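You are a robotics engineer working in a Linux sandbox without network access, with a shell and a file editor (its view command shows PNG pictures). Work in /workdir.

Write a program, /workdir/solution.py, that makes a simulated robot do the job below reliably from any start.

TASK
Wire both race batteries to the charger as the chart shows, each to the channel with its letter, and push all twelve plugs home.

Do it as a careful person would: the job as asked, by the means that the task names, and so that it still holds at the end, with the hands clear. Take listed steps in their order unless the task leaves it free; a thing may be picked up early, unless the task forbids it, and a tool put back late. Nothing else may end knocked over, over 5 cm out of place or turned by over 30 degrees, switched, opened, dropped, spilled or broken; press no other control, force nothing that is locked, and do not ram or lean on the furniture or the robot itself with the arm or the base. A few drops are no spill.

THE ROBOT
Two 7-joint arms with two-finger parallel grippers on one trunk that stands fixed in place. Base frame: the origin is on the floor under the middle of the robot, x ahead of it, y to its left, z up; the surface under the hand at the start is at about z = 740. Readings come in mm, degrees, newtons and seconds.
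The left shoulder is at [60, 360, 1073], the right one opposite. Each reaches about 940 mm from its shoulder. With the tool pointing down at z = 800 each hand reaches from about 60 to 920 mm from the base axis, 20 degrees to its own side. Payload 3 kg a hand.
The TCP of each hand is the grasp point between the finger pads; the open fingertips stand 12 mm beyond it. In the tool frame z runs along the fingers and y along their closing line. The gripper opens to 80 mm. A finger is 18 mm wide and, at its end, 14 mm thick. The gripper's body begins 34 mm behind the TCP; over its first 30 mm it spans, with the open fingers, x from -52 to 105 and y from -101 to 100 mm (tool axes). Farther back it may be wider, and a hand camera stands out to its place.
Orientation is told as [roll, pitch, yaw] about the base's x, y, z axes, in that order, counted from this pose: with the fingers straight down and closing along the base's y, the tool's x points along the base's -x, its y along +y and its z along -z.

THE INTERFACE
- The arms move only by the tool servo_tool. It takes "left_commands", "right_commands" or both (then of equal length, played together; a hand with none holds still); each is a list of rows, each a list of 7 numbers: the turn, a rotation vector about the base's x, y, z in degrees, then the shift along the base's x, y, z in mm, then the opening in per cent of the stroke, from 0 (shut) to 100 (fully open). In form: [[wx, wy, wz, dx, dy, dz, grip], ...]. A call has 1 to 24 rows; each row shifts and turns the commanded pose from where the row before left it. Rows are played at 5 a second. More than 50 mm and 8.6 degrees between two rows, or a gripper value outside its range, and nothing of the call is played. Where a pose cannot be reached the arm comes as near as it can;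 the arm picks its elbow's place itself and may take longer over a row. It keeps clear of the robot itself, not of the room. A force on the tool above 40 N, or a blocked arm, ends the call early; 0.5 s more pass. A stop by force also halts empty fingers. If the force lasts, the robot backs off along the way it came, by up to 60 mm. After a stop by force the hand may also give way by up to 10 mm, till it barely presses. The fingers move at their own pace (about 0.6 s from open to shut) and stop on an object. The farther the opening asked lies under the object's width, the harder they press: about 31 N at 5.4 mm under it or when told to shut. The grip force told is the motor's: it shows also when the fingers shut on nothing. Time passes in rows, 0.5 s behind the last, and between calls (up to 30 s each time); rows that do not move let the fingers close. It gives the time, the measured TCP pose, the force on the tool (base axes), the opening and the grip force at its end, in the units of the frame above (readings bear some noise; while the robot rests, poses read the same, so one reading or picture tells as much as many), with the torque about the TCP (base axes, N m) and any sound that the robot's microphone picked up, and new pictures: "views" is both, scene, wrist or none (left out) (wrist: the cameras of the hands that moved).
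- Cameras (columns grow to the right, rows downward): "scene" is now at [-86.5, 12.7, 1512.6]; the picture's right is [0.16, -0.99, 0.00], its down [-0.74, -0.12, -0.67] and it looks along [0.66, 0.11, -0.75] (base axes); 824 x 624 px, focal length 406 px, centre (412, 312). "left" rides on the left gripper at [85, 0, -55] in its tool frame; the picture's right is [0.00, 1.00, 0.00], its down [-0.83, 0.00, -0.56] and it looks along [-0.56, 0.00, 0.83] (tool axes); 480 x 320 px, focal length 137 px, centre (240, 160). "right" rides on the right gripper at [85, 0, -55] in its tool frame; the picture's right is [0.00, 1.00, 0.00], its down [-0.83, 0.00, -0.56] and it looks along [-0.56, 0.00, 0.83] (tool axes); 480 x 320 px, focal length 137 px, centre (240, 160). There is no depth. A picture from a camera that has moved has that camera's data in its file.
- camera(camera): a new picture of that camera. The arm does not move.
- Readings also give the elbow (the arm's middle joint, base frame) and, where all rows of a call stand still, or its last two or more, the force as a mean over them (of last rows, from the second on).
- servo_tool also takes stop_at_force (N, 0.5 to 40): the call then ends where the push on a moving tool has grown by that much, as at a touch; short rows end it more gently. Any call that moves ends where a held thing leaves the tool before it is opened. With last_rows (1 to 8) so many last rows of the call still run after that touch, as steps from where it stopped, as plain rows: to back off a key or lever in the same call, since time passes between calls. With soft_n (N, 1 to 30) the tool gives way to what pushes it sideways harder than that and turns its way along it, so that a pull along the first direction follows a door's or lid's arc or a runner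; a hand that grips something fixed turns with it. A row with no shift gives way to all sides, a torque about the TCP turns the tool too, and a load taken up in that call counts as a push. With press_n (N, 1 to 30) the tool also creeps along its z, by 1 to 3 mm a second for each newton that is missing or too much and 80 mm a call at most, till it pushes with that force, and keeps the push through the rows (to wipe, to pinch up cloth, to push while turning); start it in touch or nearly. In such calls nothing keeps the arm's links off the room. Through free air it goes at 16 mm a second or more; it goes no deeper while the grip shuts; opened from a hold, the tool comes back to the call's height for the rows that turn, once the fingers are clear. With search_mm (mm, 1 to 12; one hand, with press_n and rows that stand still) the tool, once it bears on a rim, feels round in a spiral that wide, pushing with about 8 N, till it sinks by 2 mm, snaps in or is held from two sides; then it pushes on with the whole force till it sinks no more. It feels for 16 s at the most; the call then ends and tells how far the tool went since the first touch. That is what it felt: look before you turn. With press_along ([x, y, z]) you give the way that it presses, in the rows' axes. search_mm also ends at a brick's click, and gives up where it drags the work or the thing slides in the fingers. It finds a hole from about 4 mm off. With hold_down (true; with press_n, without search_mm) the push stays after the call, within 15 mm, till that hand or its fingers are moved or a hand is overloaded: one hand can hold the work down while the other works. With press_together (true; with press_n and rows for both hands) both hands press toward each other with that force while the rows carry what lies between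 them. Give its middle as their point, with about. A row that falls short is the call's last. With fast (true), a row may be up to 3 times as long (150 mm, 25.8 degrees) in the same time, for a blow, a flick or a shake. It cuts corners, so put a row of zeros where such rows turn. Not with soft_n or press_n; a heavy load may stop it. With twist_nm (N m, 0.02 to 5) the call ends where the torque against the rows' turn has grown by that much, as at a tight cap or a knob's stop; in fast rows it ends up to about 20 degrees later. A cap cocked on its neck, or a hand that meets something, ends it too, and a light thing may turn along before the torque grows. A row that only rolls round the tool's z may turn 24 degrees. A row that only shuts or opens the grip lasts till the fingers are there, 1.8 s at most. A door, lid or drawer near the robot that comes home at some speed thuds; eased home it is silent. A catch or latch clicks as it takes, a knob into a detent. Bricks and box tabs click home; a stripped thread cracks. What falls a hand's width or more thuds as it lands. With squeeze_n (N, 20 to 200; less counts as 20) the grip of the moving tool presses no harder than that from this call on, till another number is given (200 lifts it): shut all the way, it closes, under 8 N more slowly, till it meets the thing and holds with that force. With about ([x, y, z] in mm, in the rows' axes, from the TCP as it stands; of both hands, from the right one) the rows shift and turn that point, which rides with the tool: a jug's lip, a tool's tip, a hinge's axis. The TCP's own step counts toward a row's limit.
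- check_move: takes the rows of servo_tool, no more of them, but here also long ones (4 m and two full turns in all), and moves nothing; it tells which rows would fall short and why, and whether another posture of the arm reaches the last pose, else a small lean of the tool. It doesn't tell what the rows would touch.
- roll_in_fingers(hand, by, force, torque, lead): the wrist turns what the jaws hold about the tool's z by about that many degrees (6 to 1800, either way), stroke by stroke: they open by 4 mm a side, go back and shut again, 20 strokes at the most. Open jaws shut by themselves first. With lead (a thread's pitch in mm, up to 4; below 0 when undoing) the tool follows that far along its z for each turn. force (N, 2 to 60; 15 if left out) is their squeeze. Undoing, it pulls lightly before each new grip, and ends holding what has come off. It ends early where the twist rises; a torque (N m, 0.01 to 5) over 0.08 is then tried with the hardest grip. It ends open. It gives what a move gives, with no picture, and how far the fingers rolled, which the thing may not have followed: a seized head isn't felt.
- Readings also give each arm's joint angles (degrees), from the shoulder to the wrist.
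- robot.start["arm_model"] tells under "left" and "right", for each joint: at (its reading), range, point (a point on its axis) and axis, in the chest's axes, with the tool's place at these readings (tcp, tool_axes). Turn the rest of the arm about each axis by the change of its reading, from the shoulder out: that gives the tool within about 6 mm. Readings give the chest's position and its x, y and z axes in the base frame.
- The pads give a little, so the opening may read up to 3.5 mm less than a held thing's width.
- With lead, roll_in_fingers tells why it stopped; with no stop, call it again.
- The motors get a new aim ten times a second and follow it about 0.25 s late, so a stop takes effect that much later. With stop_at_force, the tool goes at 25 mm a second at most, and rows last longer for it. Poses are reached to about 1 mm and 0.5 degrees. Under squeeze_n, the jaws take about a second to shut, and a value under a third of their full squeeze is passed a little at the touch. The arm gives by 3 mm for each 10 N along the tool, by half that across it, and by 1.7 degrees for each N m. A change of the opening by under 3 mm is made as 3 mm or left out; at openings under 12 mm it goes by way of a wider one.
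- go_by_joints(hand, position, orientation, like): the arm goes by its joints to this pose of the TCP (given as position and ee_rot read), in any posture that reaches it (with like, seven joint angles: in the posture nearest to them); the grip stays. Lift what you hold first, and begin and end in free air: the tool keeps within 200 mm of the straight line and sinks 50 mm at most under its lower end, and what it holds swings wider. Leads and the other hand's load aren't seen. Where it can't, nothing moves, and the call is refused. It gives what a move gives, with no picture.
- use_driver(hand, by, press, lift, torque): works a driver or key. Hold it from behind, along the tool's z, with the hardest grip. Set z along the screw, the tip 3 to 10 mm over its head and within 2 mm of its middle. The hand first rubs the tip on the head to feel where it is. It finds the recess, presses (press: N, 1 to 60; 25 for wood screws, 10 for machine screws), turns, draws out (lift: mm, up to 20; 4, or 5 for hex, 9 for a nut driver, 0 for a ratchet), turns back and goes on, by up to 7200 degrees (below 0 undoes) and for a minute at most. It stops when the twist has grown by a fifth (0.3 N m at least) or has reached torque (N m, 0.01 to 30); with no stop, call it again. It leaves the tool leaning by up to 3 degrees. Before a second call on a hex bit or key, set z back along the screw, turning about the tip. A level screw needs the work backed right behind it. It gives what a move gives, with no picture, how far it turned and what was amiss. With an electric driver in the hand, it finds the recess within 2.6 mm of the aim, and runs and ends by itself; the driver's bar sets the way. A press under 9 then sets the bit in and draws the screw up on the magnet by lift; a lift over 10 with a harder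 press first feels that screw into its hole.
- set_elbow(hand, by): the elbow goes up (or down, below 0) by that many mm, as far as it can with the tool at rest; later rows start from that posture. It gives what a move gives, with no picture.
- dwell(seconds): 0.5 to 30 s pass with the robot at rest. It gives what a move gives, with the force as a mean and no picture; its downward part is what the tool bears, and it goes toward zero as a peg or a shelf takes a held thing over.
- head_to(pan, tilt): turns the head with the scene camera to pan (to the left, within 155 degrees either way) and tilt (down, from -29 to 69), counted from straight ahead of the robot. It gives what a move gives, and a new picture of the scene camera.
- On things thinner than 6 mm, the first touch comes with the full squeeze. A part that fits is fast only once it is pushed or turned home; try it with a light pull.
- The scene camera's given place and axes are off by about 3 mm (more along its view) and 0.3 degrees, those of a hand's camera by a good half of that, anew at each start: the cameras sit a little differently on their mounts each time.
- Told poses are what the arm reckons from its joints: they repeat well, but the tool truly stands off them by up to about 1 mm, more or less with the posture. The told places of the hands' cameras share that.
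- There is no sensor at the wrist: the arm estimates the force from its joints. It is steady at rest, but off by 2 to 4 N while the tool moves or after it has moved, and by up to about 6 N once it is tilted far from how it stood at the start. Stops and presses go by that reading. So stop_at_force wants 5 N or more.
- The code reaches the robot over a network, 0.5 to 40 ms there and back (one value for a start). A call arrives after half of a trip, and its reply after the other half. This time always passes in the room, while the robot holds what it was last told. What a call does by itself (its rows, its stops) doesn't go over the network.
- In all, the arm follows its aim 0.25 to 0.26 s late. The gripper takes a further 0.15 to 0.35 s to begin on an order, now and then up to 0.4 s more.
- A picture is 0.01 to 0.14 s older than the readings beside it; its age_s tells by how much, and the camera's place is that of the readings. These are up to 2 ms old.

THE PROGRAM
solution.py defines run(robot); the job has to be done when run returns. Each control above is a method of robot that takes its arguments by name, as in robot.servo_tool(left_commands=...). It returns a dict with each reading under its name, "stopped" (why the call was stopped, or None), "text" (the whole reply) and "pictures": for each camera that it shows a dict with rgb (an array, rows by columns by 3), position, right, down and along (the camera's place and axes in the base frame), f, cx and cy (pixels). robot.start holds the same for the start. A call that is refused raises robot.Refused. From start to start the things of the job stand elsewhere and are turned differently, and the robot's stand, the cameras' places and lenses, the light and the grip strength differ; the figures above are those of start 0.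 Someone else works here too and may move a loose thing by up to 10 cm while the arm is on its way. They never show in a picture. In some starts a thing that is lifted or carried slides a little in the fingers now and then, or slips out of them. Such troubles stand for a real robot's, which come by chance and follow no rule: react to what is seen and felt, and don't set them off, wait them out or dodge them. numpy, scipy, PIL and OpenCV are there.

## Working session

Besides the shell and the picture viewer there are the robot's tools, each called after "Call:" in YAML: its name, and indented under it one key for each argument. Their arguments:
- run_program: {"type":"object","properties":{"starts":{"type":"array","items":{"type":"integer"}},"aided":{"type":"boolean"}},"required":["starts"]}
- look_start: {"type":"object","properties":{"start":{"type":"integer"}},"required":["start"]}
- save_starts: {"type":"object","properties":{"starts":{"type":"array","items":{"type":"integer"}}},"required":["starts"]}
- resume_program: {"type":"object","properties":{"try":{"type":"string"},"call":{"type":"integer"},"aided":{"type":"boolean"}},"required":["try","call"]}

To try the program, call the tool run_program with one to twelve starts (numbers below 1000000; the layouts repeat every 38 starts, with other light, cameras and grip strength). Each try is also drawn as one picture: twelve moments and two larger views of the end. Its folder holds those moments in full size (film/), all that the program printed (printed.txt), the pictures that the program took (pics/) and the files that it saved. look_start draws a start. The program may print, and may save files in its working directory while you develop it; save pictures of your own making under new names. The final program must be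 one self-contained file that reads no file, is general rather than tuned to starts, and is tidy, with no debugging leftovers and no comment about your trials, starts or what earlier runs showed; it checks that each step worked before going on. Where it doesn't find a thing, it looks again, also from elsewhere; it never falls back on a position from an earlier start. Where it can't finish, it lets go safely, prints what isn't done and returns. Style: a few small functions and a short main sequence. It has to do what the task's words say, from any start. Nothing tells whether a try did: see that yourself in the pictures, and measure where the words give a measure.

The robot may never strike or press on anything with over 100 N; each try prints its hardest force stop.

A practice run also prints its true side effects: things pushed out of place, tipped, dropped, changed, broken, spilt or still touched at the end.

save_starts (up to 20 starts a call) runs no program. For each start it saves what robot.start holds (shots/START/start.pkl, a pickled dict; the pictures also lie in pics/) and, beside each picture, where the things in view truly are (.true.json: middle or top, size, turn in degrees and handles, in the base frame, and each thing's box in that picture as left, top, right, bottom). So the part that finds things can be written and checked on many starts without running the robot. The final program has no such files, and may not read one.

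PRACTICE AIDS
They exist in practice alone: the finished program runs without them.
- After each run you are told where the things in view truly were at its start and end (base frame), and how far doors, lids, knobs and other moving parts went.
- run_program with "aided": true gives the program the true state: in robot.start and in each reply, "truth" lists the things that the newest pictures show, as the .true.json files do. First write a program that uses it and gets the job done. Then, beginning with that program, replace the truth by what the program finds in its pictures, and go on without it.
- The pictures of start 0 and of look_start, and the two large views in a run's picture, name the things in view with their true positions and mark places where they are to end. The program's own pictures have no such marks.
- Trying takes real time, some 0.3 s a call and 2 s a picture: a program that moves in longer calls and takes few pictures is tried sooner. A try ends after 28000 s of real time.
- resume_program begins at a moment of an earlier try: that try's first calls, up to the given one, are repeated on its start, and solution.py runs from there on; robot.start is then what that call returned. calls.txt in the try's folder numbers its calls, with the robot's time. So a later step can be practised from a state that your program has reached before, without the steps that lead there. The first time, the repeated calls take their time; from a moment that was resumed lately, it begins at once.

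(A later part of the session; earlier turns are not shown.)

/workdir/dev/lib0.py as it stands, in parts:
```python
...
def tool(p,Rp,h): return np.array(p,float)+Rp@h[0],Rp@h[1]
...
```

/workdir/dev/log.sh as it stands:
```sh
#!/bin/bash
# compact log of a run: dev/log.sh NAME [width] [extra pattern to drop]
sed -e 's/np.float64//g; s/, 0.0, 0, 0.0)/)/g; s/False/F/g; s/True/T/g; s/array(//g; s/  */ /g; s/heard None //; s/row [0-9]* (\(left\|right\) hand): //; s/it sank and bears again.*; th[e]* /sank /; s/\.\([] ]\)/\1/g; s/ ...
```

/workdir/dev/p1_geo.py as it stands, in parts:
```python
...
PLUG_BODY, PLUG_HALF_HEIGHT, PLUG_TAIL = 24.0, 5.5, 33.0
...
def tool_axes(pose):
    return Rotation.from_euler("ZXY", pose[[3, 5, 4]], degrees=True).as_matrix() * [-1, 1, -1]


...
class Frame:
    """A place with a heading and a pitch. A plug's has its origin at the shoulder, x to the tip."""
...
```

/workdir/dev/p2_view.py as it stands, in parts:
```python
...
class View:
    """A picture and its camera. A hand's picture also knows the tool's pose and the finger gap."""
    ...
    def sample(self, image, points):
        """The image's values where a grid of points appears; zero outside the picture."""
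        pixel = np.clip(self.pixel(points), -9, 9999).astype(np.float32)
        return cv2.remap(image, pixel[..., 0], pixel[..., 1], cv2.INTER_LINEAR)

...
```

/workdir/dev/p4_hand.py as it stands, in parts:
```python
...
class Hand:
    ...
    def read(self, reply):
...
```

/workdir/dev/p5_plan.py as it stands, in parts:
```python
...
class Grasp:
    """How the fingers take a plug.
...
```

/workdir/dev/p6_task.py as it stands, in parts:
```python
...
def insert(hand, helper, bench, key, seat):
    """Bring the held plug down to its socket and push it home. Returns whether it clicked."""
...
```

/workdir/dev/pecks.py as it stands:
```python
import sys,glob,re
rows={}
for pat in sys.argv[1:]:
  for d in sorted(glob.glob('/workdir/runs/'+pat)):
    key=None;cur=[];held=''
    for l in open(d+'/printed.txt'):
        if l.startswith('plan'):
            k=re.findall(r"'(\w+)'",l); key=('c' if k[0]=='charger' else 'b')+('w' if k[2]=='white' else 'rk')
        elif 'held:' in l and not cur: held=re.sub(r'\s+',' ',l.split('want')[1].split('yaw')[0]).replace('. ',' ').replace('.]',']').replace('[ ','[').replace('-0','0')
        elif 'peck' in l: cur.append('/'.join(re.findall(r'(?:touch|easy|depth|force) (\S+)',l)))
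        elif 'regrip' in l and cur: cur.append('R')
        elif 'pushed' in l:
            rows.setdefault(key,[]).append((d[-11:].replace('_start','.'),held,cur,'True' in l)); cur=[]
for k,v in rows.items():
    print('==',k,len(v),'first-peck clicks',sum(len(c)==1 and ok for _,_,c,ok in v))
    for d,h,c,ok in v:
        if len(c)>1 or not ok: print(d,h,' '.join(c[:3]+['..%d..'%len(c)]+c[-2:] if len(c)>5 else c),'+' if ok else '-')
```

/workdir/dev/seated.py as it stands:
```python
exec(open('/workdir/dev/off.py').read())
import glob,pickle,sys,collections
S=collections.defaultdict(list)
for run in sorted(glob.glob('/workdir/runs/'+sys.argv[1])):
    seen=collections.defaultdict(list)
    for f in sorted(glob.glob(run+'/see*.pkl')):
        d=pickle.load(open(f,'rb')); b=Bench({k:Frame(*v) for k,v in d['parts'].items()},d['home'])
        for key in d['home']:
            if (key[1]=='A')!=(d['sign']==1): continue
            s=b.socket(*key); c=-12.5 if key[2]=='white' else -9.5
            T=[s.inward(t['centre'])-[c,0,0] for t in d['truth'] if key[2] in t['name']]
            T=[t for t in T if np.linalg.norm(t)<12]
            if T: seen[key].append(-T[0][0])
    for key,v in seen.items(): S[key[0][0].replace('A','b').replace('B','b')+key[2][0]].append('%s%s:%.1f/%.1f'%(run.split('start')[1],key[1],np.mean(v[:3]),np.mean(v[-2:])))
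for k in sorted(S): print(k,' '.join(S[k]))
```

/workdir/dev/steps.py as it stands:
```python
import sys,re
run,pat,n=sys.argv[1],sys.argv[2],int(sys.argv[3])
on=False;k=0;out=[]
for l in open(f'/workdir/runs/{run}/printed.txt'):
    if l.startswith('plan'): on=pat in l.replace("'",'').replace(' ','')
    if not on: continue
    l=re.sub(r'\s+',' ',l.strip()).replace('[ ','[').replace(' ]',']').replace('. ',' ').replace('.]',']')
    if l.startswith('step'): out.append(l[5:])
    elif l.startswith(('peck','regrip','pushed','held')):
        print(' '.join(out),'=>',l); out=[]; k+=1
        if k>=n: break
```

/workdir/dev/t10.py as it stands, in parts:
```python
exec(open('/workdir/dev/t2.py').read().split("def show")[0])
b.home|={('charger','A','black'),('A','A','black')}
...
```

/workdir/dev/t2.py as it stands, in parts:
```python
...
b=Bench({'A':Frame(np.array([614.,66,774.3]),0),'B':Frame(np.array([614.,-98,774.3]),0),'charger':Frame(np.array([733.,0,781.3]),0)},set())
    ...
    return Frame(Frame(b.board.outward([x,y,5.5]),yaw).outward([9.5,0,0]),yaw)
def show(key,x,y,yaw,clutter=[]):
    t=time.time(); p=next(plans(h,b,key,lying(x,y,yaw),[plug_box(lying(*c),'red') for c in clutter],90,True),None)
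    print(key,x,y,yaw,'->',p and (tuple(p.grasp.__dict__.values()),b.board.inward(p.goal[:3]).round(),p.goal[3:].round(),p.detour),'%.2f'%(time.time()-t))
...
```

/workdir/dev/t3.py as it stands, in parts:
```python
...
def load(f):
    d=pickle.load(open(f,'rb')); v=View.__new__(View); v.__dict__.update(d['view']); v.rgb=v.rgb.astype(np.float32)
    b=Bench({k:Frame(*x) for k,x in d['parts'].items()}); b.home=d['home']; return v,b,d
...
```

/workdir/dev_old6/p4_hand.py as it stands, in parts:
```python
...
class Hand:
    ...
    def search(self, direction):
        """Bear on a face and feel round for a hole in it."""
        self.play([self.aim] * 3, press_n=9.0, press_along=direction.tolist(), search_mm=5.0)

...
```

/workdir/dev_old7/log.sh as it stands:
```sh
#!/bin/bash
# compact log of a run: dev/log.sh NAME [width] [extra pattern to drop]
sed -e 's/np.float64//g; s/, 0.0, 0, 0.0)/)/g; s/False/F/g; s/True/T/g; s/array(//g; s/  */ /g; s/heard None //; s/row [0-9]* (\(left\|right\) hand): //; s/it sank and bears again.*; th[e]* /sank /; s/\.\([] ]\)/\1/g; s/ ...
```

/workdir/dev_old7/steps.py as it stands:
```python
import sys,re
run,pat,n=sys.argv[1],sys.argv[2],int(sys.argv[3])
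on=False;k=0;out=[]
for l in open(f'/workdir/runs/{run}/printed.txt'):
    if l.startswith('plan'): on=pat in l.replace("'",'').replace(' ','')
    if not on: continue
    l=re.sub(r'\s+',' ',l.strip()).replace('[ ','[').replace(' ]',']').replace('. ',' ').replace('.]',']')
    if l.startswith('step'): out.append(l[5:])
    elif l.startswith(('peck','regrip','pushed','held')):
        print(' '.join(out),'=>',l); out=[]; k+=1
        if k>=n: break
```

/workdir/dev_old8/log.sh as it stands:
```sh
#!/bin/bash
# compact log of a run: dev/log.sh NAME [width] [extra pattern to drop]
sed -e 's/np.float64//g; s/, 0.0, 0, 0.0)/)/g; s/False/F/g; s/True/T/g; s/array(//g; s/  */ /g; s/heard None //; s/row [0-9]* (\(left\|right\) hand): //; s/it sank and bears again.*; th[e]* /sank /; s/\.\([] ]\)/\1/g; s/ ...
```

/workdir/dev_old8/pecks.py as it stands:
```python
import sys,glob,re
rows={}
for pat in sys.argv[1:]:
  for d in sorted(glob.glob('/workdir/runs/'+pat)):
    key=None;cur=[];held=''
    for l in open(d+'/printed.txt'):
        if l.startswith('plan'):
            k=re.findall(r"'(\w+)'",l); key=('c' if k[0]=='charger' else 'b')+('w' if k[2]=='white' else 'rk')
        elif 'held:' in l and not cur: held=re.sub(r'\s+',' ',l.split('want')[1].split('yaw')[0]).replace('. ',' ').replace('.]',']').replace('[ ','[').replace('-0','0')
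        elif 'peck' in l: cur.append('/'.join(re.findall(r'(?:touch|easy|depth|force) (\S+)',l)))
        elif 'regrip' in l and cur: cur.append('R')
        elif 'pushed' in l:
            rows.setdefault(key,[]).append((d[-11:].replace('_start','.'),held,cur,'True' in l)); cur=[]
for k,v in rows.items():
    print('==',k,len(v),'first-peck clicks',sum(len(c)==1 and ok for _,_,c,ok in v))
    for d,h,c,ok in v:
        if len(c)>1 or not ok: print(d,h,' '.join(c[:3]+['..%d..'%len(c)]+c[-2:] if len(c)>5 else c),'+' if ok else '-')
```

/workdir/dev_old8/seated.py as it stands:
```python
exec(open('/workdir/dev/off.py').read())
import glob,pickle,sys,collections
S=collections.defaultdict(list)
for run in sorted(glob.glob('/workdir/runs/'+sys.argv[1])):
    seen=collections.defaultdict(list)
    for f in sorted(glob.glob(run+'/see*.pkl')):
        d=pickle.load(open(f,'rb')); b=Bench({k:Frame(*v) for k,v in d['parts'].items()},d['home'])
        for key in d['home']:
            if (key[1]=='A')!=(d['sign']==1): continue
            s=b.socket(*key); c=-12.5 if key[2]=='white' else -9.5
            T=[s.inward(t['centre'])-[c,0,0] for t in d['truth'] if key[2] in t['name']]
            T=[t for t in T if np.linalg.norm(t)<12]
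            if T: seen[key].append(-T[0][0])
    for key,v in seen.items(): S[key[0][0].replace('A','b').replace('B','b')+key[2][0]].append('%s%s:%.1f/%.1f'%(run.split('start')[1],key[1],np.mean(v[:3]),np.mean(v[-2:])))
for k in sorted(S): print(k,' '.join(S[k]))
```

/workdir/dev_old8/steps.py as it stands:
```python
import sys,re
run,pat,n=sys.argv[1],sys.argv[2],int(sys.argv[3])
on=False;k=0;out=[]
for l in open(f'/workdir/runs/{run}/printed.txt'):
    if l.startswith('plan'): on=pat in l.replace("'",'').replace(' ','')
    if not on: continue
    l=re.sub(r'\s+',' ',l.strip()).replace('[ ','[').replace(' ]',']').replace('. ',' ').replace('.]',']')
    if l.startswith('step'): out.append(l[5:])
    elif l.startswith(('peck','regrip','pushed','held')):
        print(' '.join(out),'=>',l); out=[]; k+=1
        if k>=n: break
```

```bash
cd /workdir; cp -r dev dev_old9; python3 dev/sum.py '041_*' | cut -c1-420; python3 dev/seated.py '041_*'; python3 dev/pecks.py '041_*'; grep -h "out of reach\|stand by\| short \[" runs/041_*/printed.txt | cut -c1-60 | sort | uniq -c | sort -rn | head
```

```text
041_start100: cb.+ Ab.R+ cw.+ Aw~ Aw..+ cr.+ Ar..R+ cr.+ Br~ Br.+ cw.+ Bw~ Bw.R+ cb.+ Bb~ Bb.R+ all twelve plugs are home
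041_start101: cb.+ Ab~ Ab.+ cw.R+ Aw~ Aw.+ cr.+ Ar.+ cr.-L.-{not click home} cr.+ Br~{(gap 0.0 mm)} Br~ Br.+ cw.+ Bw~ Bw.+ cb.R+ Bb.+ all twelve plugs are home
041_start105: cbSLIP{on its way} cb.+ Ab.+ cw.+ Aw~ Aw.+ cr.+ Ar.+ cr.+ Br~ Br.+ cw.+ Bw~ Bw.+ cb.+ Bb.R+ all twelve plugs are home
041_start107: cb.+ Ab.+ cw.+ Aw~ Aw.+ cr.+ Ar.+ cr.+ Br~ Br.+ cw.+ Bw~ Bw.+ cb.+ Bb.+ all twelve plugs are home
041_start108: cb.+ Ab.+ cw.+ Aw~ Aw.+ crF40.+ Ar..R+ cr.+ Br~ Br.+ cw.+ Bw~ Bw.+ cb.+ Bb~ Bb.+ all twelve plugs are home
041_start109: cb.+ Ab~ Ab.+ cw.+ Aw~ Aw.+ cr.+ Ar.R+ cr.+ Br~ Br.+ cw.+ Bw~ Bw.+ cb.+ Bb~ Bb..R+ all twelve plugs are home
041_start110: cb.+ Ab~ Ab.R+ cw.+ Aw~ Aw.+ cr.R+ Ar.+ cr.+ Br~ Br.+ cw.+ Bw~ Bw.+ cb.+ Bb~ Bb.+ all twelve plugs are home
041_start111: cb.+ Ab~ Ab.R+ cw.+ Aw~ Aw.+ cr.+ Ar.R+ cr.+ Br~ Br.+ cw.+ Bw~ Bw.+ cbSLIPSLIP.-SLIP{(gap 0.0 mm)}{cannot be gripped}x35 not home: black plug of channel B; black plug of battery B
041_start113: cb.+ Ab~ Ab.+ cw.+ Aw~ Aw~ Aw~ Aw~ Aw~ Aw.+ cr.+ Ar.+ cr.-{not click home} cr.+{cannot be gripped} Br~{(gap 0.0 mm)} Br~ Br~ Br{between the fingers} Br~ Br.+ cw.+ Bw~ Bw.+ cb.+ Bb~ Bb.R+ all twelve plugs are home
041_start93: cb.+ Ab~ Ab.R+ cw.+ Aw~ Aw.+ cr.+ Ar.+ cr.+ Br~ Br.+ cw.+ Bw~ Bw.+ cb.+ Bb~ Bb.+ all twelve plugs are home
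041_start94: cb.+ Ab.+ cw.+ Aw~ Aw.+ cr.+ Ar.+ cr.+ Br~ Br.+ cw.+ Bw.+ cb.+ Bb~ Bb.+ all twelve plugs are home
041_start95: cb.+ Ab.R+ cw.+ Aw~ Aw.+ crF40.+ Ar.R+ cr.+ Br~ Br.+ cw.+ Bw~ Bw.+ cb.+ Bb~ Bb.+ all twelve plugs are home
bb 100A:0.6/0.6 100B:1.4/1.4 101A:-0.1/-0.1 101B:-1.1/-1.1 105A:-0.4/-0.4 105B:0.3/0.3 107A:0.7/0.7 107B:0.0/0.0 108A:1.6/1.6 108B:0.0/0.0 109A:1.1/1.1 109B:0.1/0.1 110A:0.3/0.3 110B:-1.0/-1.0 111A:0.4/0.4 113A:0.3/0.3 113B:0.6/0.6 93A:1.6/0.6 93B:0.8/0.8 94A:0.3/0.3 94B:-0.1/-0.1 95A:0.2/0.2 95B:-0.4/-0.4
br 100A:0.6/0.6 100B:1.4/1.4 101A:-0.1/-0.1 101B:-0.1/-0.1 105A:-0.4/-0.4 105B:0.3/0.3 107A:0.7/0.7 107B:0.0/0.0 108A:1.6/1.6 108B:0.0/0.0 109A:1.1/1.1 109B:0.1/0.1 110A:0.3/0.3 110B:-1.0/-1.0 111A:0.4/0.4 111B:0.9/-0.1 113A:0.3/0.3 113B:0.6/0.6 93A:1.6/1.6 93B:0.8/0.8 94A:0.3/0.3 94B:-0.1/-0.1 95A:0.2/0.2 95B:0.6/0.6
bw 100A:-0.4/-0.4 101A:-1.1/-1.1 105A:-1.4/-1.4 107A:-0.3/-0.3 108A:0.6/0.6 109A:0.1/0.1 110A:-0.7/-0.7 111A:0.4/0.4 113A:0.3/0.3 93A:0.6/0.6 94A:-0.7/-0.7 95A:-0.8/-0.8
cb 100A:0.0/0.7 100B:-0.3/-0.3 101A:-0.7/-1.2 101B:-0.4/-0.4 105A:-0.7/-1.7 105B:-1.8/-1.8 107A:0.0/0.7 107B:1.0/1.0 108A:0.5/0.0 108B:1.6/1.6 109A:-1.8/-1.1 109B:-1.6/-1.6 110A:-0.8/-0.9 110B:0.4/0.4 111A:-0.9/-0.5 113A:1.1/0.1 113B:-0.2/0.3 93A:-1.4/-1.1 93B:-0.8/-0.8 94A:-1.2/-1.2 94B:-0.4/-0.4 95A:-1.1/-1.6 95B:0.1/0.1
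cr 100A:1.3/1.3 100B:0.2/-0.8 101A:-0.6/-0.6 101B:-0.9/-1.0 105A:-0.5/-0.5 105B:-1.3/-1.6 107A:-0.5/-0.4 107B:0.0/0.8 108A:-1.1/-1.1 108B:-0.5/0.9 109A:-1.0/-1.0 109B:-0.4/-0.4 110A:-0.9/-0.9 110B:0.7/0.4 111A:0.6/1.0 111B:-0.0/-0.5 113A:-0.2/-0.2 113B:1.4/0.9 93A:-0.5/-1.0 93B:-0.6/-0.8 94A:-1.2/-1.2 94B:-1.4/-0.4 95A:-0.9/-0.9 95B:0.1/-0.9
cw 100A:1.2/1.2 101A:-0.7/-0.7 105A:-0.8/-0.8 107A:-0.2/-0.2 108A:0.1/-0.9 109A:-1.3/-1.3 110A:-0.6/-0.9 111A:0.7/1.1 113A:-0.7/-0.7 93A:-1.5/-1.2 94A:-0.1/-0.1 95A:-0.2/-0.2
== crk 51 first-peck clicks 45
41.101  [3 0 -1] tilt 95  1.8/5.3/6.5/24 -
41.101  [4 0 -1] tilt 94  3.1/3.9/6.3/25 -
41.101  [2 0 0] tilt 93  1.6/5.6/10.5/24 R +
41.110  [0 0 -1] tilt 94  7.9/7.9/15.3/25 R +
41.111  [1 0 -8] tilt 113  3.9/4.8/16.0/1 -
41.113  [0 0 0] tilt 94  3.7/7.0/8.2/25 -
== brk 47 first-peck clicks 33
41.100  [0 0 1] tilt 4  1.2/7.4/9.5/24 R +
41.100  [0 1 -1] tilt 4  -0.4/-0.4/-0.6/24 2.9/6.7/9.9/24 R +
41.100  [0 0 0] tilt 8  0.4/3.6/6.1/23 R +
41.105  [0 0 -4] tilt 5  -3.3/4.2/6.5/25 R +
41.108  [0 1 0] tilt 4  -0.9/-0.9/-0.8/24 3.8/6.3/8.7/24 R +
41.109  [1 0 -2] tilt 6  -1.5/5.1/6.6/26 R +
41.109  [0 -1 -1] tilt 5  -0.8/-0.6/-0.5/23 3.6/6.4/8.1/24 R +
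41.110  [0 0 1] tilt 5  4.9/9.0/10.9/25 R +
41.111  [-1 -1 2] tilt 5  7.0/9.9/11.2/25 R +
41.111  [0 -1 -1] tilt 7  -0.4/5.3/6.0/27 R +
41.113  [0 0 1] tilt 5  4.8/7.2/8.7/25 R +
041.93  [1 1 1] tilt 5  7.3/7.3/9.5/25 R +
041.95  [0 0 -2] tilt 8  1.7/3.3/5.4/24 R +
041.95  [0 0 -2] tilt 4  3.3/5.5/8.0/25 R +
== cw 24 first-peck clicks 23
41.101  [1 0 1] tilt 91  0.1/1.9/5.1/23 R +
== bw 24 first-peck clicks 22
41.100  [0 1 1] tilt 1  1.6/1.6/1.7/28 2.8/3.7/9.6/11 +
41.100  [4 164 -15] tilt 1  -0.1/-0.0/2.5/26 R +
      4    stand by 22 0
```

```bash
cd /workdir; dev/log.sh 041_start111 200 'lettering' | sed -n '/charger., .B., .black/,$p' | head -22; echo; python3 dev/steps.py 041_start111 '(charger,B,black)' 4 | cut -c1-700; echo; dev/log.sh 041_start113 150 'lettering\|follow\|bottom\|regrip\|unreach' | sed -n '/charger., .A., .white/,/charger., .B., .white/p' | sed 's/| [bw] [^|]*//g' | cut -c1-130
```

```text
plan ('charger', 'B', 'black') (0, F) [31 -60 32] 0 F
 see#56 897.9 b 1.01 (-113 -215 5) h90 e(0 -1 -0)
 gripped 903.8 11.3 [0.8 0 0 ] 0
 held: [1 0 -8] tilt 113 yaw -90.0
 ! right 932.9 the held thing left the tool; the commanded pose is no [717.4 -181.1 787.8] [-0.7 0.7 -1.4]
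 ! left 932.9 the held thing left the tool; the commanded pose is no [770.1 -53.7 821.9] [1.9 0.7 2.3]
 peck 932.9 (0, 0) touch 3.9 easy 4.8 depth 16.0 force 1
 pushed 932.9 F [2 0.5 -0.3] 0.0
 ! right 933.3 the held thing left the tool; the commanded pose is no [717.3 -181.1 787.8] [-0.8 0.8 -1.4]
 held: [-15 6 -25] tilt 90 yaw -93.0
black plug of channel B: the fingers do not hold the plug squarely (gap 0.0 mm)
follow 945.2 1 [0.3 -0.2 0 ] -0.0
 see#60 951.3 b 0.93 (44 -173 5) h-13 e(-1 -1 -1) | b 0.56 (9 -54 5) h-3 e(1 -1 -1)
black plug of channel B: the plug lies where it cannot be gripped
follow 960.4 1 [0.4 -0.3 0 ] -0.0
 see#62 966.5 b 0.88 (44 -173 5) h-13 e(-1 -1 -1) | b 0.56 (10 -55 6) h-5 e(2 -1 -1)
black plug of channel B: the plug lies where it cannot be gripped
follow 975.7 1 [0.1 -0.1 0 ] -0.0
 see#64 981.7 b 0.92 (44 -173 6) h-13 e(-1 -0 -1) | b 0.65 (7 -54 5) h-4 e(-1 -1 -1)
black plug of channel B: the plug lies where it cannot be gripped
follow 991.3 1 [0.3 -0.2 0 ] -0.0
 see#66 997.2 b 0.93 (44 -173 5) h-13 e(-1 -1 -1) | b 0.55 (10 -56 6) h-6 e(2 -2 -1)

 => held: truth-want [1 0 -8] tilt 113 yaw -90.0
[-19 0.7 -0.3] [-0.1 -0.5 0.2] [9.5 -4 21.2] [-16.4 -0.5 0.4] [-0.7 -1.2 -0.6] [6.8 -0.3 24.7] [-14.7 -0.2 0.3] [-1.6 -0.1 -0.2] [6.4 0 24.6] [-13.1 -0.4 0] [-0.7 -0.2 0.1] [5.3 0.7 25.4] [-10.9 -0.2 -0.2] [-0.9 -0.2 -0.5] [7.3 -1.5 23.2] [-10.1 -0.2 -0.2] [-6.2 -0.5 0.6] [6.4 -0.9 23] [-10 -0.1 -0.5] [-9.6 -0.6 1.4] [6.1 0.3 24.7] [-9.2 0.5 -1.7] [-9.2 -0.6 -1] [5.3 -0.8 23] [-8.9 0.4 -2.2] [-10.3 -1.1 -2] [9.3 -4.8 19.9] [-7.9 0.6 -3.2] [-14.2 -0.7 -1.4] [5.2 0 24] [-7.3 0.4 -4.1] [-13.9 -0.5 -3.2] [5.7 -0.8 22.9] [-6.3 0.6 -3.9] [-17 -1.2 -1.6] [6.7 -1.2 22.5] => peck 932.9 (0, 0) touch 3.9 easy 4.8 depth 16.0 force 1
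 => pushed 932.9 False [2 0.5 -0.3] 0.0
 => held: truth-want [-15 6 -25] tilt 90 yaw -93.0

plan ('charger', 'A', 'white') (0, F) [31 28 32] 0 F
 see#14 247.9 w 0.87 (-15 218 5) h-89 p-1 e(-0 -0 1)
 gripped 254.0 11.2 [0.4 0 0.2] 0
 held: [0 1 0] tilt 91 yaw -90.0
 peck 285.0 (0, 0) touch 2.2 easy 4.4 depth 8.5 force 6
 pushed 285.0 T [0.5 0 -0.5] 11.2
 see#17 304.7 r 0.97 (-70 215 6) h-89 e(1 -0 1) | r 0.88 (-112 215 5) h-90 e(0 -1 1) 
plan ('A', 'A', 'white') (15, F, -8, -15, 0) [60 250 6] 39 T
 see#18 313.0 w 0.71 (6 155 9) h34 p16 e(-1 -1 0)
 lay down at 45
 see#20 339.6 r 0.95 (-70 215 5) h-90 e(1 -0 1) | r 0.89 (-112 215 5) h-90 e(1 -1 1) 
plan ('A', 'A', 'white') (0, F, 0, 0, 0) [70 250 6] 38 T
 see#21 347.9 w 0.81 (48 224 6) h47 p2 e(-0 -1 0)
 lay down at 45
 see#23 373.4 r 0.89 (-112 215 6) h-89 e(0 -1 1) | r 0.95 (-70 215 5) h-90 e(0 -0 1) 
plan ('A', 'A', 'white') (0, F, 0, 0, 0) [70 250 6] 38 T
 see#24 381.7 w 0.81 (52 223 6) h45 p2 e(-0 -1 0)
 lay down at 45
 see#26 407.1 r 0.94 (-70 215 5) h-90 e(1 -0 1) | r 0.85 (-112 215 5) h-90 e(1 -0 1) 
plan ('A', 'A', 'white') (0, F, 0, 0, 0) [80 250 6] 36 T
 see#27 415.4 w 0.81 (54 224 5) h46 e(-0 -1 -0)
 lay down at 45
 see#29 439.9 r 0.97 (-71 215 5) h-90 e(0 -0 1) | r 0.88 (-113 215 5) h-90 e(0 -0 1) 
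plan ('A', 'A', 'white') (0, F, 0, 0, 0) [90 250 6] 35 T
 see#30 448.4 w 0.74 (62 226 5) h45 e(0 -1 0)
 lay down at 45
 see#32 474.4 r 0.88 (-112 215 5) h-90 e(1 -0 1) | r 0.94 (-70 215 5) h-89 e(1 -0 1) 
plan ('A', 'A', 'white') (30, F, 0.0, 5, 3) [-86 64 25] 90 F
 see#33 482.6 w 0.75 (78 238 5) h47 p2 e(0 -0 -0)
 gripped 491.3 11.2 [0.2 0 -0.1] 0
 held: [1 -0 0] tilt 3 yaw -3.0
 peck 514.9 (0, 0) touch 1.2 easy 2.2 depth 8.8 force 14
 pushed 514.9 T [-0.1 0.5 -0.8] 11.0
 see#36 551.2 r 0.97 (-70 215 6) h-90 e(1 -1 1) | r 0.87 (-112 215 5) h-90 e(1 -1 1)
plan ('charger', 'A', 'red') (0, F) [31 92 32] 0 F
 see#37 555.9 r 0.99 (-113 215 5) h-89 p-1 e(0 -1 0)
 gripped 562.0 11.2 [0.4 0 0.5] 0
 held: [0 0 0] tilt 90 yaw -90.0
 peck 587.9 (0, 0) touch 9.0 easy 9.9 depth 13.4 force 6
 pushed 587.9 T [-0.6 -0.3 -0.1] 11.2
 see#40 609.0 r 1.05 (-31 208 6) h32 e(-1 -2 -0)
plan ('A', 'A', 'red') (15, F) [-86 96 25] 90 F
 see#41 616.8 r 0.99 (-32 208 6) h32 p1 e(-1 -1 1)
 gripped 621.9 11.5 [0.2 0 0.3] 0
 held: [1 1 -0] tilt 3 yaw 8.0
 peck 642.5 (0, 0) touch 7.0 easy 7.8 depth 13.8 force 8
 pushed 642.5 T [-0.2 0.2 0.2] 11.2
 see#45 693.0 r 1.12 (-16 -216 6) h91 e(0 -1 0) | r 1.12 (26 -216 6) h91 e(0 -1 0) 
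plan ('charger', 'B', 'red') (0, F) [31 -28 32] 1 F
 see#46 698.3 r 0.79 (-16 -216 5) h91 p-1 e(0 -1 -0)
 gripped 704.1 11.2 [0.4 0 0 ] 0
 held: [0 0 0] tilt 94 yaw -89.0
 peck 733.9 (0, 0) touch 3.7 easy 7.0 depth 8.2 force 25
 pushed 733.9 F [-5.8 -0.9 -1.1] 11.2
 held: [0 0 0] tilt 94 yaw -89.0
 lay down at 90
red plug of channel B: the plug did not click home
 see#50 764.0 r 0.88 (5 -147 5) h32 e(-0 -1 0) | r 1.15 (-7 -254 6) h-46 e(-0 0 -1) 
plan ('charger', 'B', 'red') (7, F) [31 -28 32] 1 F
 see#51 770.8 r 0.95 (5 -146 4) h32 p-1 e(-0 -0 -1)
 gripped 776.8 11.2 [-0.1 0 0.3] 0
 held: [1 1 0] tilt 90 yaw -89.0
 peck 803.4 (0, 0) touch 3.6 easy 8.7 depth 12.5 force 8
 pushed 803.4 T [-1.5 -1 -0.2] 11.2
 see#54 823.8 r 1.08 (-41 -121 6) h-68 p1 e(-2 3 -3) 
red plug of battery B: the plug lies where it cannot be gripped
 see#56 838.5 r 1.08 (-40 -122 6) h-68 p1 e(-1 2 -3) 
plan ('B', 'B', 'red') (0, F, 8, 15, -22) [50 -260 6] -42 T
 see#57 849.0 r 0.92 (-40 -122 8) h-68 p15 e(-1 2 0)
red plug of battery B: the fingers do not hold the plug squarely (gap 0.0 mm)
 see#59 871.8 r 1.00 (-37 -115 6) h-64 e(-2 3 -4) 
plan ('B', 'B', 'red') (0, F, 8, 0, -22) [50 -260 6] -42 T
 see#60 882.9 r 0.93 (-36 -117 8) h-63 p14 e(-1 1 -1)
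 lay down at 45
 see#62 911.0 r 1.02 (53 -212 6) h-57 e(-0 0 -2) 
plan ('B', 'B', 'red') (15, F, 8, 0, 0) [60 -250 6] -38 T
 see#63 921.0 r 1.03 (52 -212 6) h-57 e(-0 0 -1)
 lay down at 45
 see#65 945.9 r 1.14 (49 -232 6) h-58 e(0 0 -2) 
plan ('B', 'B', 'red') (30, F, 0.0, -5, 3) [-86 -68 25] -89 F
 see#66 955.5 r 1.01 (48 -232 7) h-58 p1 e(-0 0 -0)
red plug of battery B: the plug does not lie flat between the fingers
 see#68 980.1 r 1.15 (48 -230 6) h-60 e(0 1 -2) 
plan ('B', 'B', 'red') (0, F, 0, 0, 0) [50 -260 6] -42 T
 see#69 990.1 r 1.02 (48 -230 6) h-60 e(0 1 -1)
 lay down at 45
 see#71 1016.3 r 1.18 (40 -240 6) h-64 e(1 0 -2) 
plan ('B', 'B', 'red') (30, F, 0.0, 0, 3) [-86 -68 25] -89 F
 see#72 1025.9 r 1.01 (40 -240 7) h-63 p1 e(1 0 -0)
 gripped 1032.3 11.2 [0.2 -0 0.4] 0
 held: [0 0 1] tilt 3 yaw 178.0
 peck 1053.9 (0, 0) touch 8.1 easy 8.6 depth 15.0 force 14
 pushed 1053.9 T [0.3 -0.2 -1 ] 11.2
 see#75 1090.2 b 0.87 (-114 -216 6) h90 e(0 -2 0) 
plan ('charger', 'B', 'white') (0, F) [31 -92 32] 1 F
```

```bash
cd /workdir; cat > dev/held.py <<'E'
import glob,re,pickle,numpy as np
def helds(pats):
    out=[]
    for d in sorted(sum((glob.glob('/workdir/runs/'+p) for p in pats),[])):
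        L=open(d+'/printed.txt').read().split('\n'); key=None; n=None; first=False; pitch=0
        for i,l in enumerate(L):
            if l.startswith('plan'):
                key=tuple(re.findall(r"'(\w+)'",l)); g=re.sub(r'np\.\w+','',l.split(') (')[1]); lean=float(re.findall(r'-?[\d.]+',g)[0]); first=True
                back=float(re.findall(r'-?[\d.]+',g.split(') [')[0])[-1])
            m=re.search(r'see#(\d+)',l)
            if m: n=int(m.group(1))
            if 'gripped' in l and l.startswith('  '): pitch=float(l.split()[-1]); miss=np.array(l.split('[')[1].split(']')[0].split(),float)
            if 'held:' in l and 'peck' in ' '.join(x for x in L[i+1:i+60] if 'step' not in x and '!' not in x)[:40]:
                e=np.array(l.split('[')[1].split(']')[0].split(),float); tilt=float(l.split('tilt')[1].split()[0])
                out.append(dict(run=d,n=n,key=key,lean=lean,back=back,pitch=pitch,miss=miss,e=e,tilt=tilt,first=first)); first=False
    return out
if __name__=='__main__':
    H=helds(['03[5-9]_*','041_*']); print(len(H))
    for h in H:
        t=h['tilt']-(90 if h['key'][0]=='charger' else 0)
        if np.abs(h['e']).max()<40 and (abs(t)>9 or np.abs(h['e']).max()>3.5): print(h['run'][-12:],h['n'],h['key'],h['lean'],h['pitch'],h['e'],t,h['first'])
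E
python3 dev/held.py
```

```text
Traceback (most recent call last):
  File "/workdir/dev/held.py", line 18, in <module>
    H=helds(['03[5-9]_*','041_*']); print(len(H))
  File "/workdir/dev/held.py", line 12, in helds
    if 'gripped' in l and l.startswith('  '): pitch=float(l.split()[-1]); miss=np.array(l.split('[')[1].split(']')[0].split(),float)
                                                    ~~~~~^^^^^^^^^^^^^^^
ValueError: could not convert string to float: '0.4]'
```

```bash
cd /workdir; sed -i "s/pitch=float(l.split()\[-1\]);/pitch=float(l.split(']')[1].strip() or 0);/" dev/held.py; python3 dev/held.py
```

```text
425
/035_start21 23 ('charger', 'B', 'black') 0.0 0.0 [-1.  0. -4.] 17.0 True
/037_start22 24 ('A', 'A', 'white') 30.0 0.0 [-0.  3.  0.] 11.0 True
/037_start22 31 ('A', 'A', 'white') 30.0 0.0 [-0.  2. -1.] 11.0 True
/037_start25 84 ('B', 'B', 'black') 30.0 0.0 [-0.  2. -5.] 4.0 True
/037_start26 78 ('B', 'B', 'black') 30.0 0.0 [-6. -2. -3.] 9.0 True
/037_start26 88 ('B', 'B', 'black') 30.0 0.0 [-1. -0.  0.] 10.0 True
/037_start28 118 ('A', 'A', 'white') 30.0 0.0 [0. 2. 5.] 13.0 True
/037_start33 43 ('A', 'A', 'red') 30.0 0.0 [ 0. -0. -5.] 5.0 True
/037_start33 48 ('charger', 'B', 'red') 0.0 0.0 [ 4. -0.  1.] 1.0 True
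/039_start23 9 ('A', 'A', 'black') 30.0 11.0 [ 0. -2.  5.] 8.0 True
/039_start24 62 ('B', 'B', 'black') 15.0 0.0 [-0. -1. -4.] 2.0 True
/039_start34 7 ('A', 'A', 'black') 30.0 0.0 [-0.  0. -6.] 3.0 True
/039_start35 7 ('A', 'A', 'black') 30.0 0.0 [ 1.  1. -5.] 5.0 True
/039_start37 11 ('charger', 'A', 'white') 0.0 0.0 [ 2.  1. -6.] 26.0 True
041_start101 37 ('charger', 'B', 'red') 0.0 0.0 [ 4.  0. -1.] 4.0 False
041_start105 61 ('B', 'B', 'black') 15.0 0.0 [ 0. -0. -4.] 5.0 True
041_start111 57 ('charger', 'B', 'black') 0.0 0.0 [ 1.  0. -8.] 23.0 True
/041_start93 22 ('A', 'A', 'white') 30.0 0.0 [1. 1. 4.] 2.0 True
```

```bash
cd /workdir; cat > dev/t12.py <<'E'
import sys; sys.path.insert(0,'/workdir/dev')
from held import *
from PIL import Image,ImageDraw
H=helds(['035_start21','039_*','041_*'])
def pick(run,n): return next(h for h in H if h['run'].endswith(run) and h['n']==n)
def some(part,col,k,lean=None): return [h for h in H if (h['key'][0]=='charger')==(part=='c') and h['key'][2]==col and h['first'] and (lean is None or h['lean']==lean)][-k*3::3]
S=[pick('035_start21',23),pick('041_start111',57)]+some('c','black',3)+some('c','red',3)+[pick('039_start37',11)]+some('c','white',3)+[pick('039_start18',47)]+some('b','white',3)+some('b','black',4)+some('b','red',4)
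W=Image.new('RGB',(8*210,3*390))
for i,h in enumerate(S):
    d=pickle.load(open(h['run']+'/see%03d.pkl'%h['n'],'rb')); im=Image.fromarray(d['view']['rgb'][145:275,205:275]).resize((210,390),Image.BICUBIC)
    ImageDraw.Draw(im).text((2,2),'%s %s L%d %s t%d'%(h['run'][-3:],h['key'][0][0]+h['key'][2][0],h['lean'],h['e'].astype(int),h['tilt']),fill='yellow'); W.paste(im,(i%8*210,i//8*390))
W.save('/workdir/v/m.png')
E
python3 dev/t12.py
```

```text
(no output)
```

View /workdir/v/m.png

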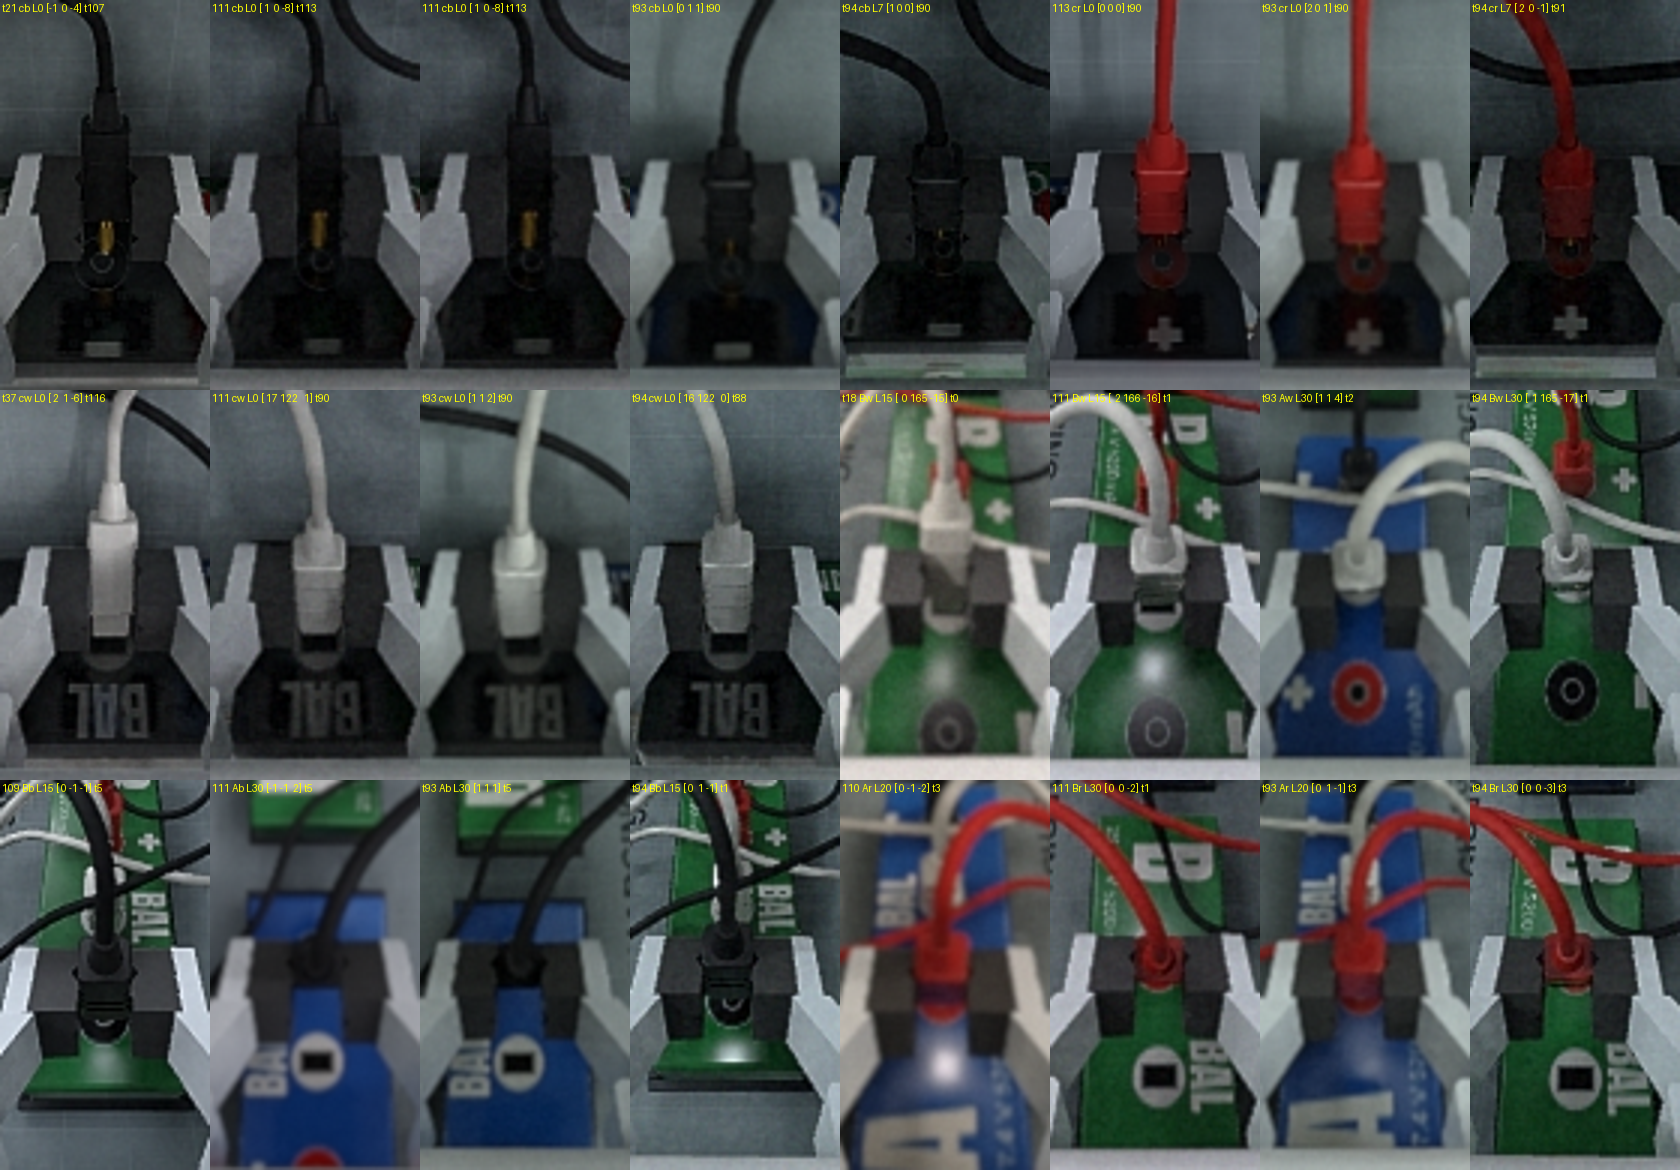

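```bash
cd /workdir; cat > dev/t13.py <<'E'
import sys; sys.path.insert(0,'/workdir/dev')
exec(open('/workdir/dev/t2.py').read().split("def show")[0])
from held import helds
import re
H=helds(['035_start21','03[7-9]_*','041_*'])
def load(h):
    d=pickle.load(open(h['run']+'/see%03d.pkl'%h['n'],'rb')); v=View.__new__(View); v.__dict__.update(d['view']); v.rgb=v.rgb.astype('f4')
    pose=Grasp(h['lean']+h['pitch'],back=h['back']).pose(Frame(np.zeros(3))); ax=tool_axes(pose); at=pose[:3]+ax@h['miss']
    R=v.tool@ax.T
    class P:
        def outward(s,p): return v.tcp+(np.asarray(p,float)-at)@R.T
    return v,P()
def sag(view,plug):
    drops=np.arange(-3,12,0.5)
    grid=plug.outward([[(-PLUG_BODY,y,-PLUG_HALF_HEIGHT-d) for y in (-8.3,-4.4,0,4.4,8.3)] for d in drops])
    c=np.log(view.sample(view.rgb,grid)+12)
    own=np.median(c[:3,1:4].reshape(-1,3),0)
    inner,outer=c[:,[1,3]],c[:,[0,4]]
    like=(np.linalg.norm(inner-own,axis=-1)<0.5*np.linalg.norm(outer-own,axis=-1)).all(1)
    return like,drops
def sag2(view,plug):
    drops=np.arange(0,12,0.5)
    grid=plug.outward([[(-PLUG_BODY,y,-PLUG_HALF_HEIGHT-d) for y in (-8.5,-4.3,0,4.3,8.5)] for d in drops])
    c=np.log(view.sample(view.rgb,grid)+12)
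    ratio=np.linalg.norm(c[:,[1,3]]-c[:,[2]],axis=-1).max(1)/(np.linalg.norm(c[:,[0,4]]-c[:,[2]],axis=-1).min(1)+0.03)
    return ratio<0.45,drops
if __name__=='__main__':
  R=[]
  for h in H:
    v,p=load(h); a,d=sag(v,p); b,e=sag2(v,p)
    t=h['tilt']-(90 if h['key'][0]=='charger' else 0)
    R.append((b[6:14].mean(),'%s#%d %s L%d+%d %s t%d '%(h['run'][-11:].replace('_start','.'),h['n'],h['key'][0][0]+h['key'][2][0],h['lean'],h['pitch'],h['e'].astype(int),t),''.join('#' if x else '.' for x in a),''.join('#' if x else '.' for x in b)))
  R.sort(reverse=True); print(len(R),np.bincount((np.array([r[0] for r in R])*8).astype(int)))
  for r in R[:30]: print('%.2f %-44s %s %s'%r)
E
python3 dev/t13.py
```

```text
406 [404   0   0   0   0   2]
0.62 037.22#24 Aw L30+0 [0 3 0] t11               ###........................... ....#..#..#####....#....
0.62 035.21#23 cb L0+0 [-1  0 -4] t17             #################............. ##.########.............
0.00 41.113#95 Bb L15+4 [0 0 1] t5                #.#........................... ........................
0.00 41.113#88 cb L0+0 [1 1 1] t0                 ###........................... ........................
0.00 41.113#84 Bw L15+0 [ -1 165 -14] t1          ###########................... #.......................
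0.00 41.113#77 cw L0+0 [ 14 119   0] t-1          #########..................... ##......................
0.00 41.113#73 Br L30+0 [0 0 1] t3                ...#####...................... ........................
0.00 41.113#52 cr L7+0 [1 1 0] t0                 ####.......................... ........................
0.00 41.113#47 cr L0+0 [0 0 0] t4                 ####.......................... ........................
0.00 41.113#42 Ar L15+0 [1 1 0] t3                ####.......................... ........................
0.00 41.113#4 cb L0+0 [1 1 0] t0                  ###........................... ........................
0.00 41.113#38 cr L0+0 [0 0 0] t0                 ###........................... ........................
0.00 41.113#34 Aw L30+0 [1 0 0] t3                .#####........................ ........................
0.00 41.113#15 cw L0+0 [0 1 0] t1                 ####.......................... ........................
0.00 41.113#11 Ab L30+7 [0 0 1] t2                .............................. ........................
0.00 41.111#57 cb L0+0 [ 1  0 -8] t23             ######################........ ##......................
0.00 41.111#53 Bw L15+0 [  2 166 -16] t1          .#.######..................... ###.....................
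0.00 41.111#46 cw L0+0 [ 17 122   1] t0           #............................. ........................
0.00 41.111#42 Br L30+0 [ 0  0 -2] t1             #..........###................ ........................
0.00 41.111#4 cb L0+0 [ 0 -1  0] t1               #####......................... ........................
0.00 41.111#35 cr L0+0 [1 1 0] t0                 ##............................ ........................
0.00 41.111#30 Ar L20+0 [ 0 -1 -1] t7             ######........................ ........................
0.00 41.111#26 cr L0+0 [ 1 -1  0] t0              ###........................... ........................
0.00 41.111#22 Aw L30+0 [ 0  0 -1] t6             #######....................... #.......................
0.00 41.111#15 cw L7+0 [ 1 -1  0] t3              #####......................... ........................
0.00 41.111#11 Ab L30+11 [-1 -1  2] t5            .....##....................... #.......................
0.00 41.110#64 Bb L15+0 [-1  0 -2] t1             ####......................#... ........................
0.00 41.110#57 cb L0+0 [ 1 -1 -1] t0              .#............................ ........................
0.00 41.110#53 Bw L15+0 [  5 164 -17] t0          ..####........................ #.......................
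0.00 41.110#46 cw L0+0 [ 19 120  -2] t-1          ###........................... ........................
```

```bash
cd /workdir; sed -i 's/R.append((b\[6:14\].mean(),/R.append((a[10:18].mean(),/; s/R\[:30\]/R[:16]/' dev/t13.py; python3 dev/t13.py | cut -c1-82
```

```text
406 [393   8   1   1   0   0   1   1   1]
1.00 41.111#57 cb L0+0 [ 1  0 -8] t23             ######################........ #
0.88 035.21#23 cb L0+0 [-1  0 -4] t17             #################............. #
0.75 039.37#11 cw L0+0 [ 2  1 -6] t26             ############.####............. #
0.38 41.111#42 Br L30+0 [ 0  0 -2] t1             #..........###................ .
0.25 037.25#74 Bw L30+0 [108 128 -24] t90         .#####.........#.###.......... .
0.12 41.113#84 Bw L15+0 [ -1 165 -14] t1          ###########................... #
0.12 041.94#47 Bw L30+0 [  1 165 -17] t1          ####...........#..###......... .
0.12 041.93#64 Bb L15+0 [ 0  0 -1] t2             ###............#.......##....# .
0.12 039.34#76 Bb L15+0 [ 0  0 -1] t1             ...............#....##........ .
0.12 039.22#48 Bw L15+0 [  1 164 -14] t0          .....######................... #
0.12 039.19#81 Bb L15+0 [ 0  1 -2] t3             #####.........#............... .
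0.12 037.29#66 Bw L15+0 [105 128 -22] t90         ###########................... #
0.12 037.26#78 Bb L30+0 [-6 -2 -3] t9             .......##.#................... .
0.00 41.113#95 Bb L15+4 [0 0 1] t5                #.#........................... .
0.00 41.113#88 cb L0+0 [1 1 1] t0                 ###........................... .
0.00 41.113#77 cw L0+0 [ 14 119   0] t-1          #########..................... #
```

```bash
cd /workdir; cat > dev/t14.py <<'E'
import sys; sys.path.insert(0,'/workdir/dev')
__name__='x'
exec(open('/workdir/dev/t13.py').read())
def prof(view,plug,drops):
    grid=plug.outward([[(-PLUG_BODY,y,-PLUG_HALF_HEIGHT-d) for y in (-8.5,-4.0,0,4.0,8.5)] for d in drops])
    return np.log(view.sample(view.rgb,grid)+12)
h=next(h for h in H if h['run'].endswith('039_start18') and h['n']==47); v,p=load(h)
print((np.exp(prof(v,p,np.arange(-6,9,1.5)))-12).reshape(10,-1).astype(int))
def m3(view,plug):
    c=prof(view,plug,np.arange(2,5.6,0.5)); mid=c[:,[2]]
    inner=np.linalg.norm(c[:,[1,3]]-mid,axis=-1); outer=np.linalg.norm(c[:,[0,4]]-mid,axis=-1)
    own=np.median(prof(view,plug,np.arange(-4,-1,0.5))[:,1:4].reshape(-1,3),0)
    i2=np.linalg.norm(c[:,1:4]-own,axis=-1); o2=np.linalg.norm(c[:,[0,4]]-own,axis=-1)
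    return np.median(i2.max(1))/np.median(o2.mean(1)), np.median(inner.max(1))/np.median(outer.mean(1))
R=[]
for h in H:
    v,p=load(h); t=h['tilt']-(90 if h['key'][0]=='charger' else 0)
    R.append((*m3(v,p),'%s#%d %s L%d+%d %s t%d '%(h['run'][-11:].replace('_start','.'),h['n'],h['key'][0][0]+h['key'][2][0],h['lean'],h['pitch'],h['e'].astype(int),t)))
for k in (0,1):
    R.sort(key=lambda r:r[k])
    for r in R[:11]: print('%.2f %.2f %s'%r)
    print()
E
python3 dev/t14.py
```

```text
[[ 68  67  64 102  96  92 129 124 117 113 111 103  62  59  56]
 [ 59  75  59 146 140 131 143 139 129 134 130 123  84  80  74]
 [ 47  82  53 144 138 130 143 136 129 135 131 122 144 138 132]
 [ 42  75  46 148 143 135 143 137 131 139 134 126 136 135 125]
 [ 39  69  42 159 153 144 155 150 144 150 145 137  62  82  60]
 [ 53  71  49 203 194 186 185 180 170 171 165 156  40  73  43]
 [127 126 113 200 192 181 166 163 153 162 156 146  35  70  40]
 [163 158 149 199 192 181 161 154 144 147 143 135  41  74  45]
 [124 131 115 202 193 183 162 155 145 147 145 135  41  77  45]
 [ 87 108  85 193 186 174 161 153 143 141 138 127  42  81  47]]
0.24 0.24 035.21#23 cb L0+0 [-1  0 -4] t17 
0.51 0.52 039.37#11 cw L0+0 [ 2  1 -6] t26 
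0.52 1.28 41.111#57 cb L0+0 [ 1  0 -8] t23 
0.62 0.36 039.18#47 Bw L15+0 [  0 165 -15] t0 
0.68 0.74 41.110#30 Ar L20+0 [ 0 -1 -2] t3 
0.72 0.83 037.31#84 Bb L25+0 [0 0 1] t4 
0.79 0.69 039.24#54 Bw L25+0 [  1 166 -15] t1 
0.80 0.85 037.27#27 Ar L20+0 [ 0  1 -2] t3 
0.81 0.69 041.93#11 Ab L30+8 [1 1 1] t5 
0.82 0.83 041.93#30 Ar L20+0 [ 0  1 -1] t3 
0.82 0.84 41.108#27 Ar L20+0 [0 1 0] t4 

1.10 0.24 037.28#127 Ar L30+0 [ 0  0 -1] t3 
0.24 0.24 035.21#23 cb L0+0 [-1  0 -4] t17 
0.62 0.36 039.18#47 Bw L15+0 [  0 165 -15] t0 
0.51 0.52 039.37#11 cw L0+0 [ 2  1 -6] t26 
1.05 0.59 037.22#24 Aw L30+0 [0 3 0] t11 
1.04 0.68 037.28#118 Aw L30+0 [0 2 5] t13 
0.81 0.69 041.93#11 Ab L30+8 [1 1 1] t5 
0.79 0.69 039.24#54 Bw L25+0 [  1 166 -15] t1 
0.83 0.71 039.22#9 Ab L30+8 [-1 -1  0] t3 
0.68 0.74 41.110#30 Ar L20+0 [ 0 -1 -2] t3 
0.86 0.79 035.21#13 cw L0+0 [ 21 309 -28] t0 
```

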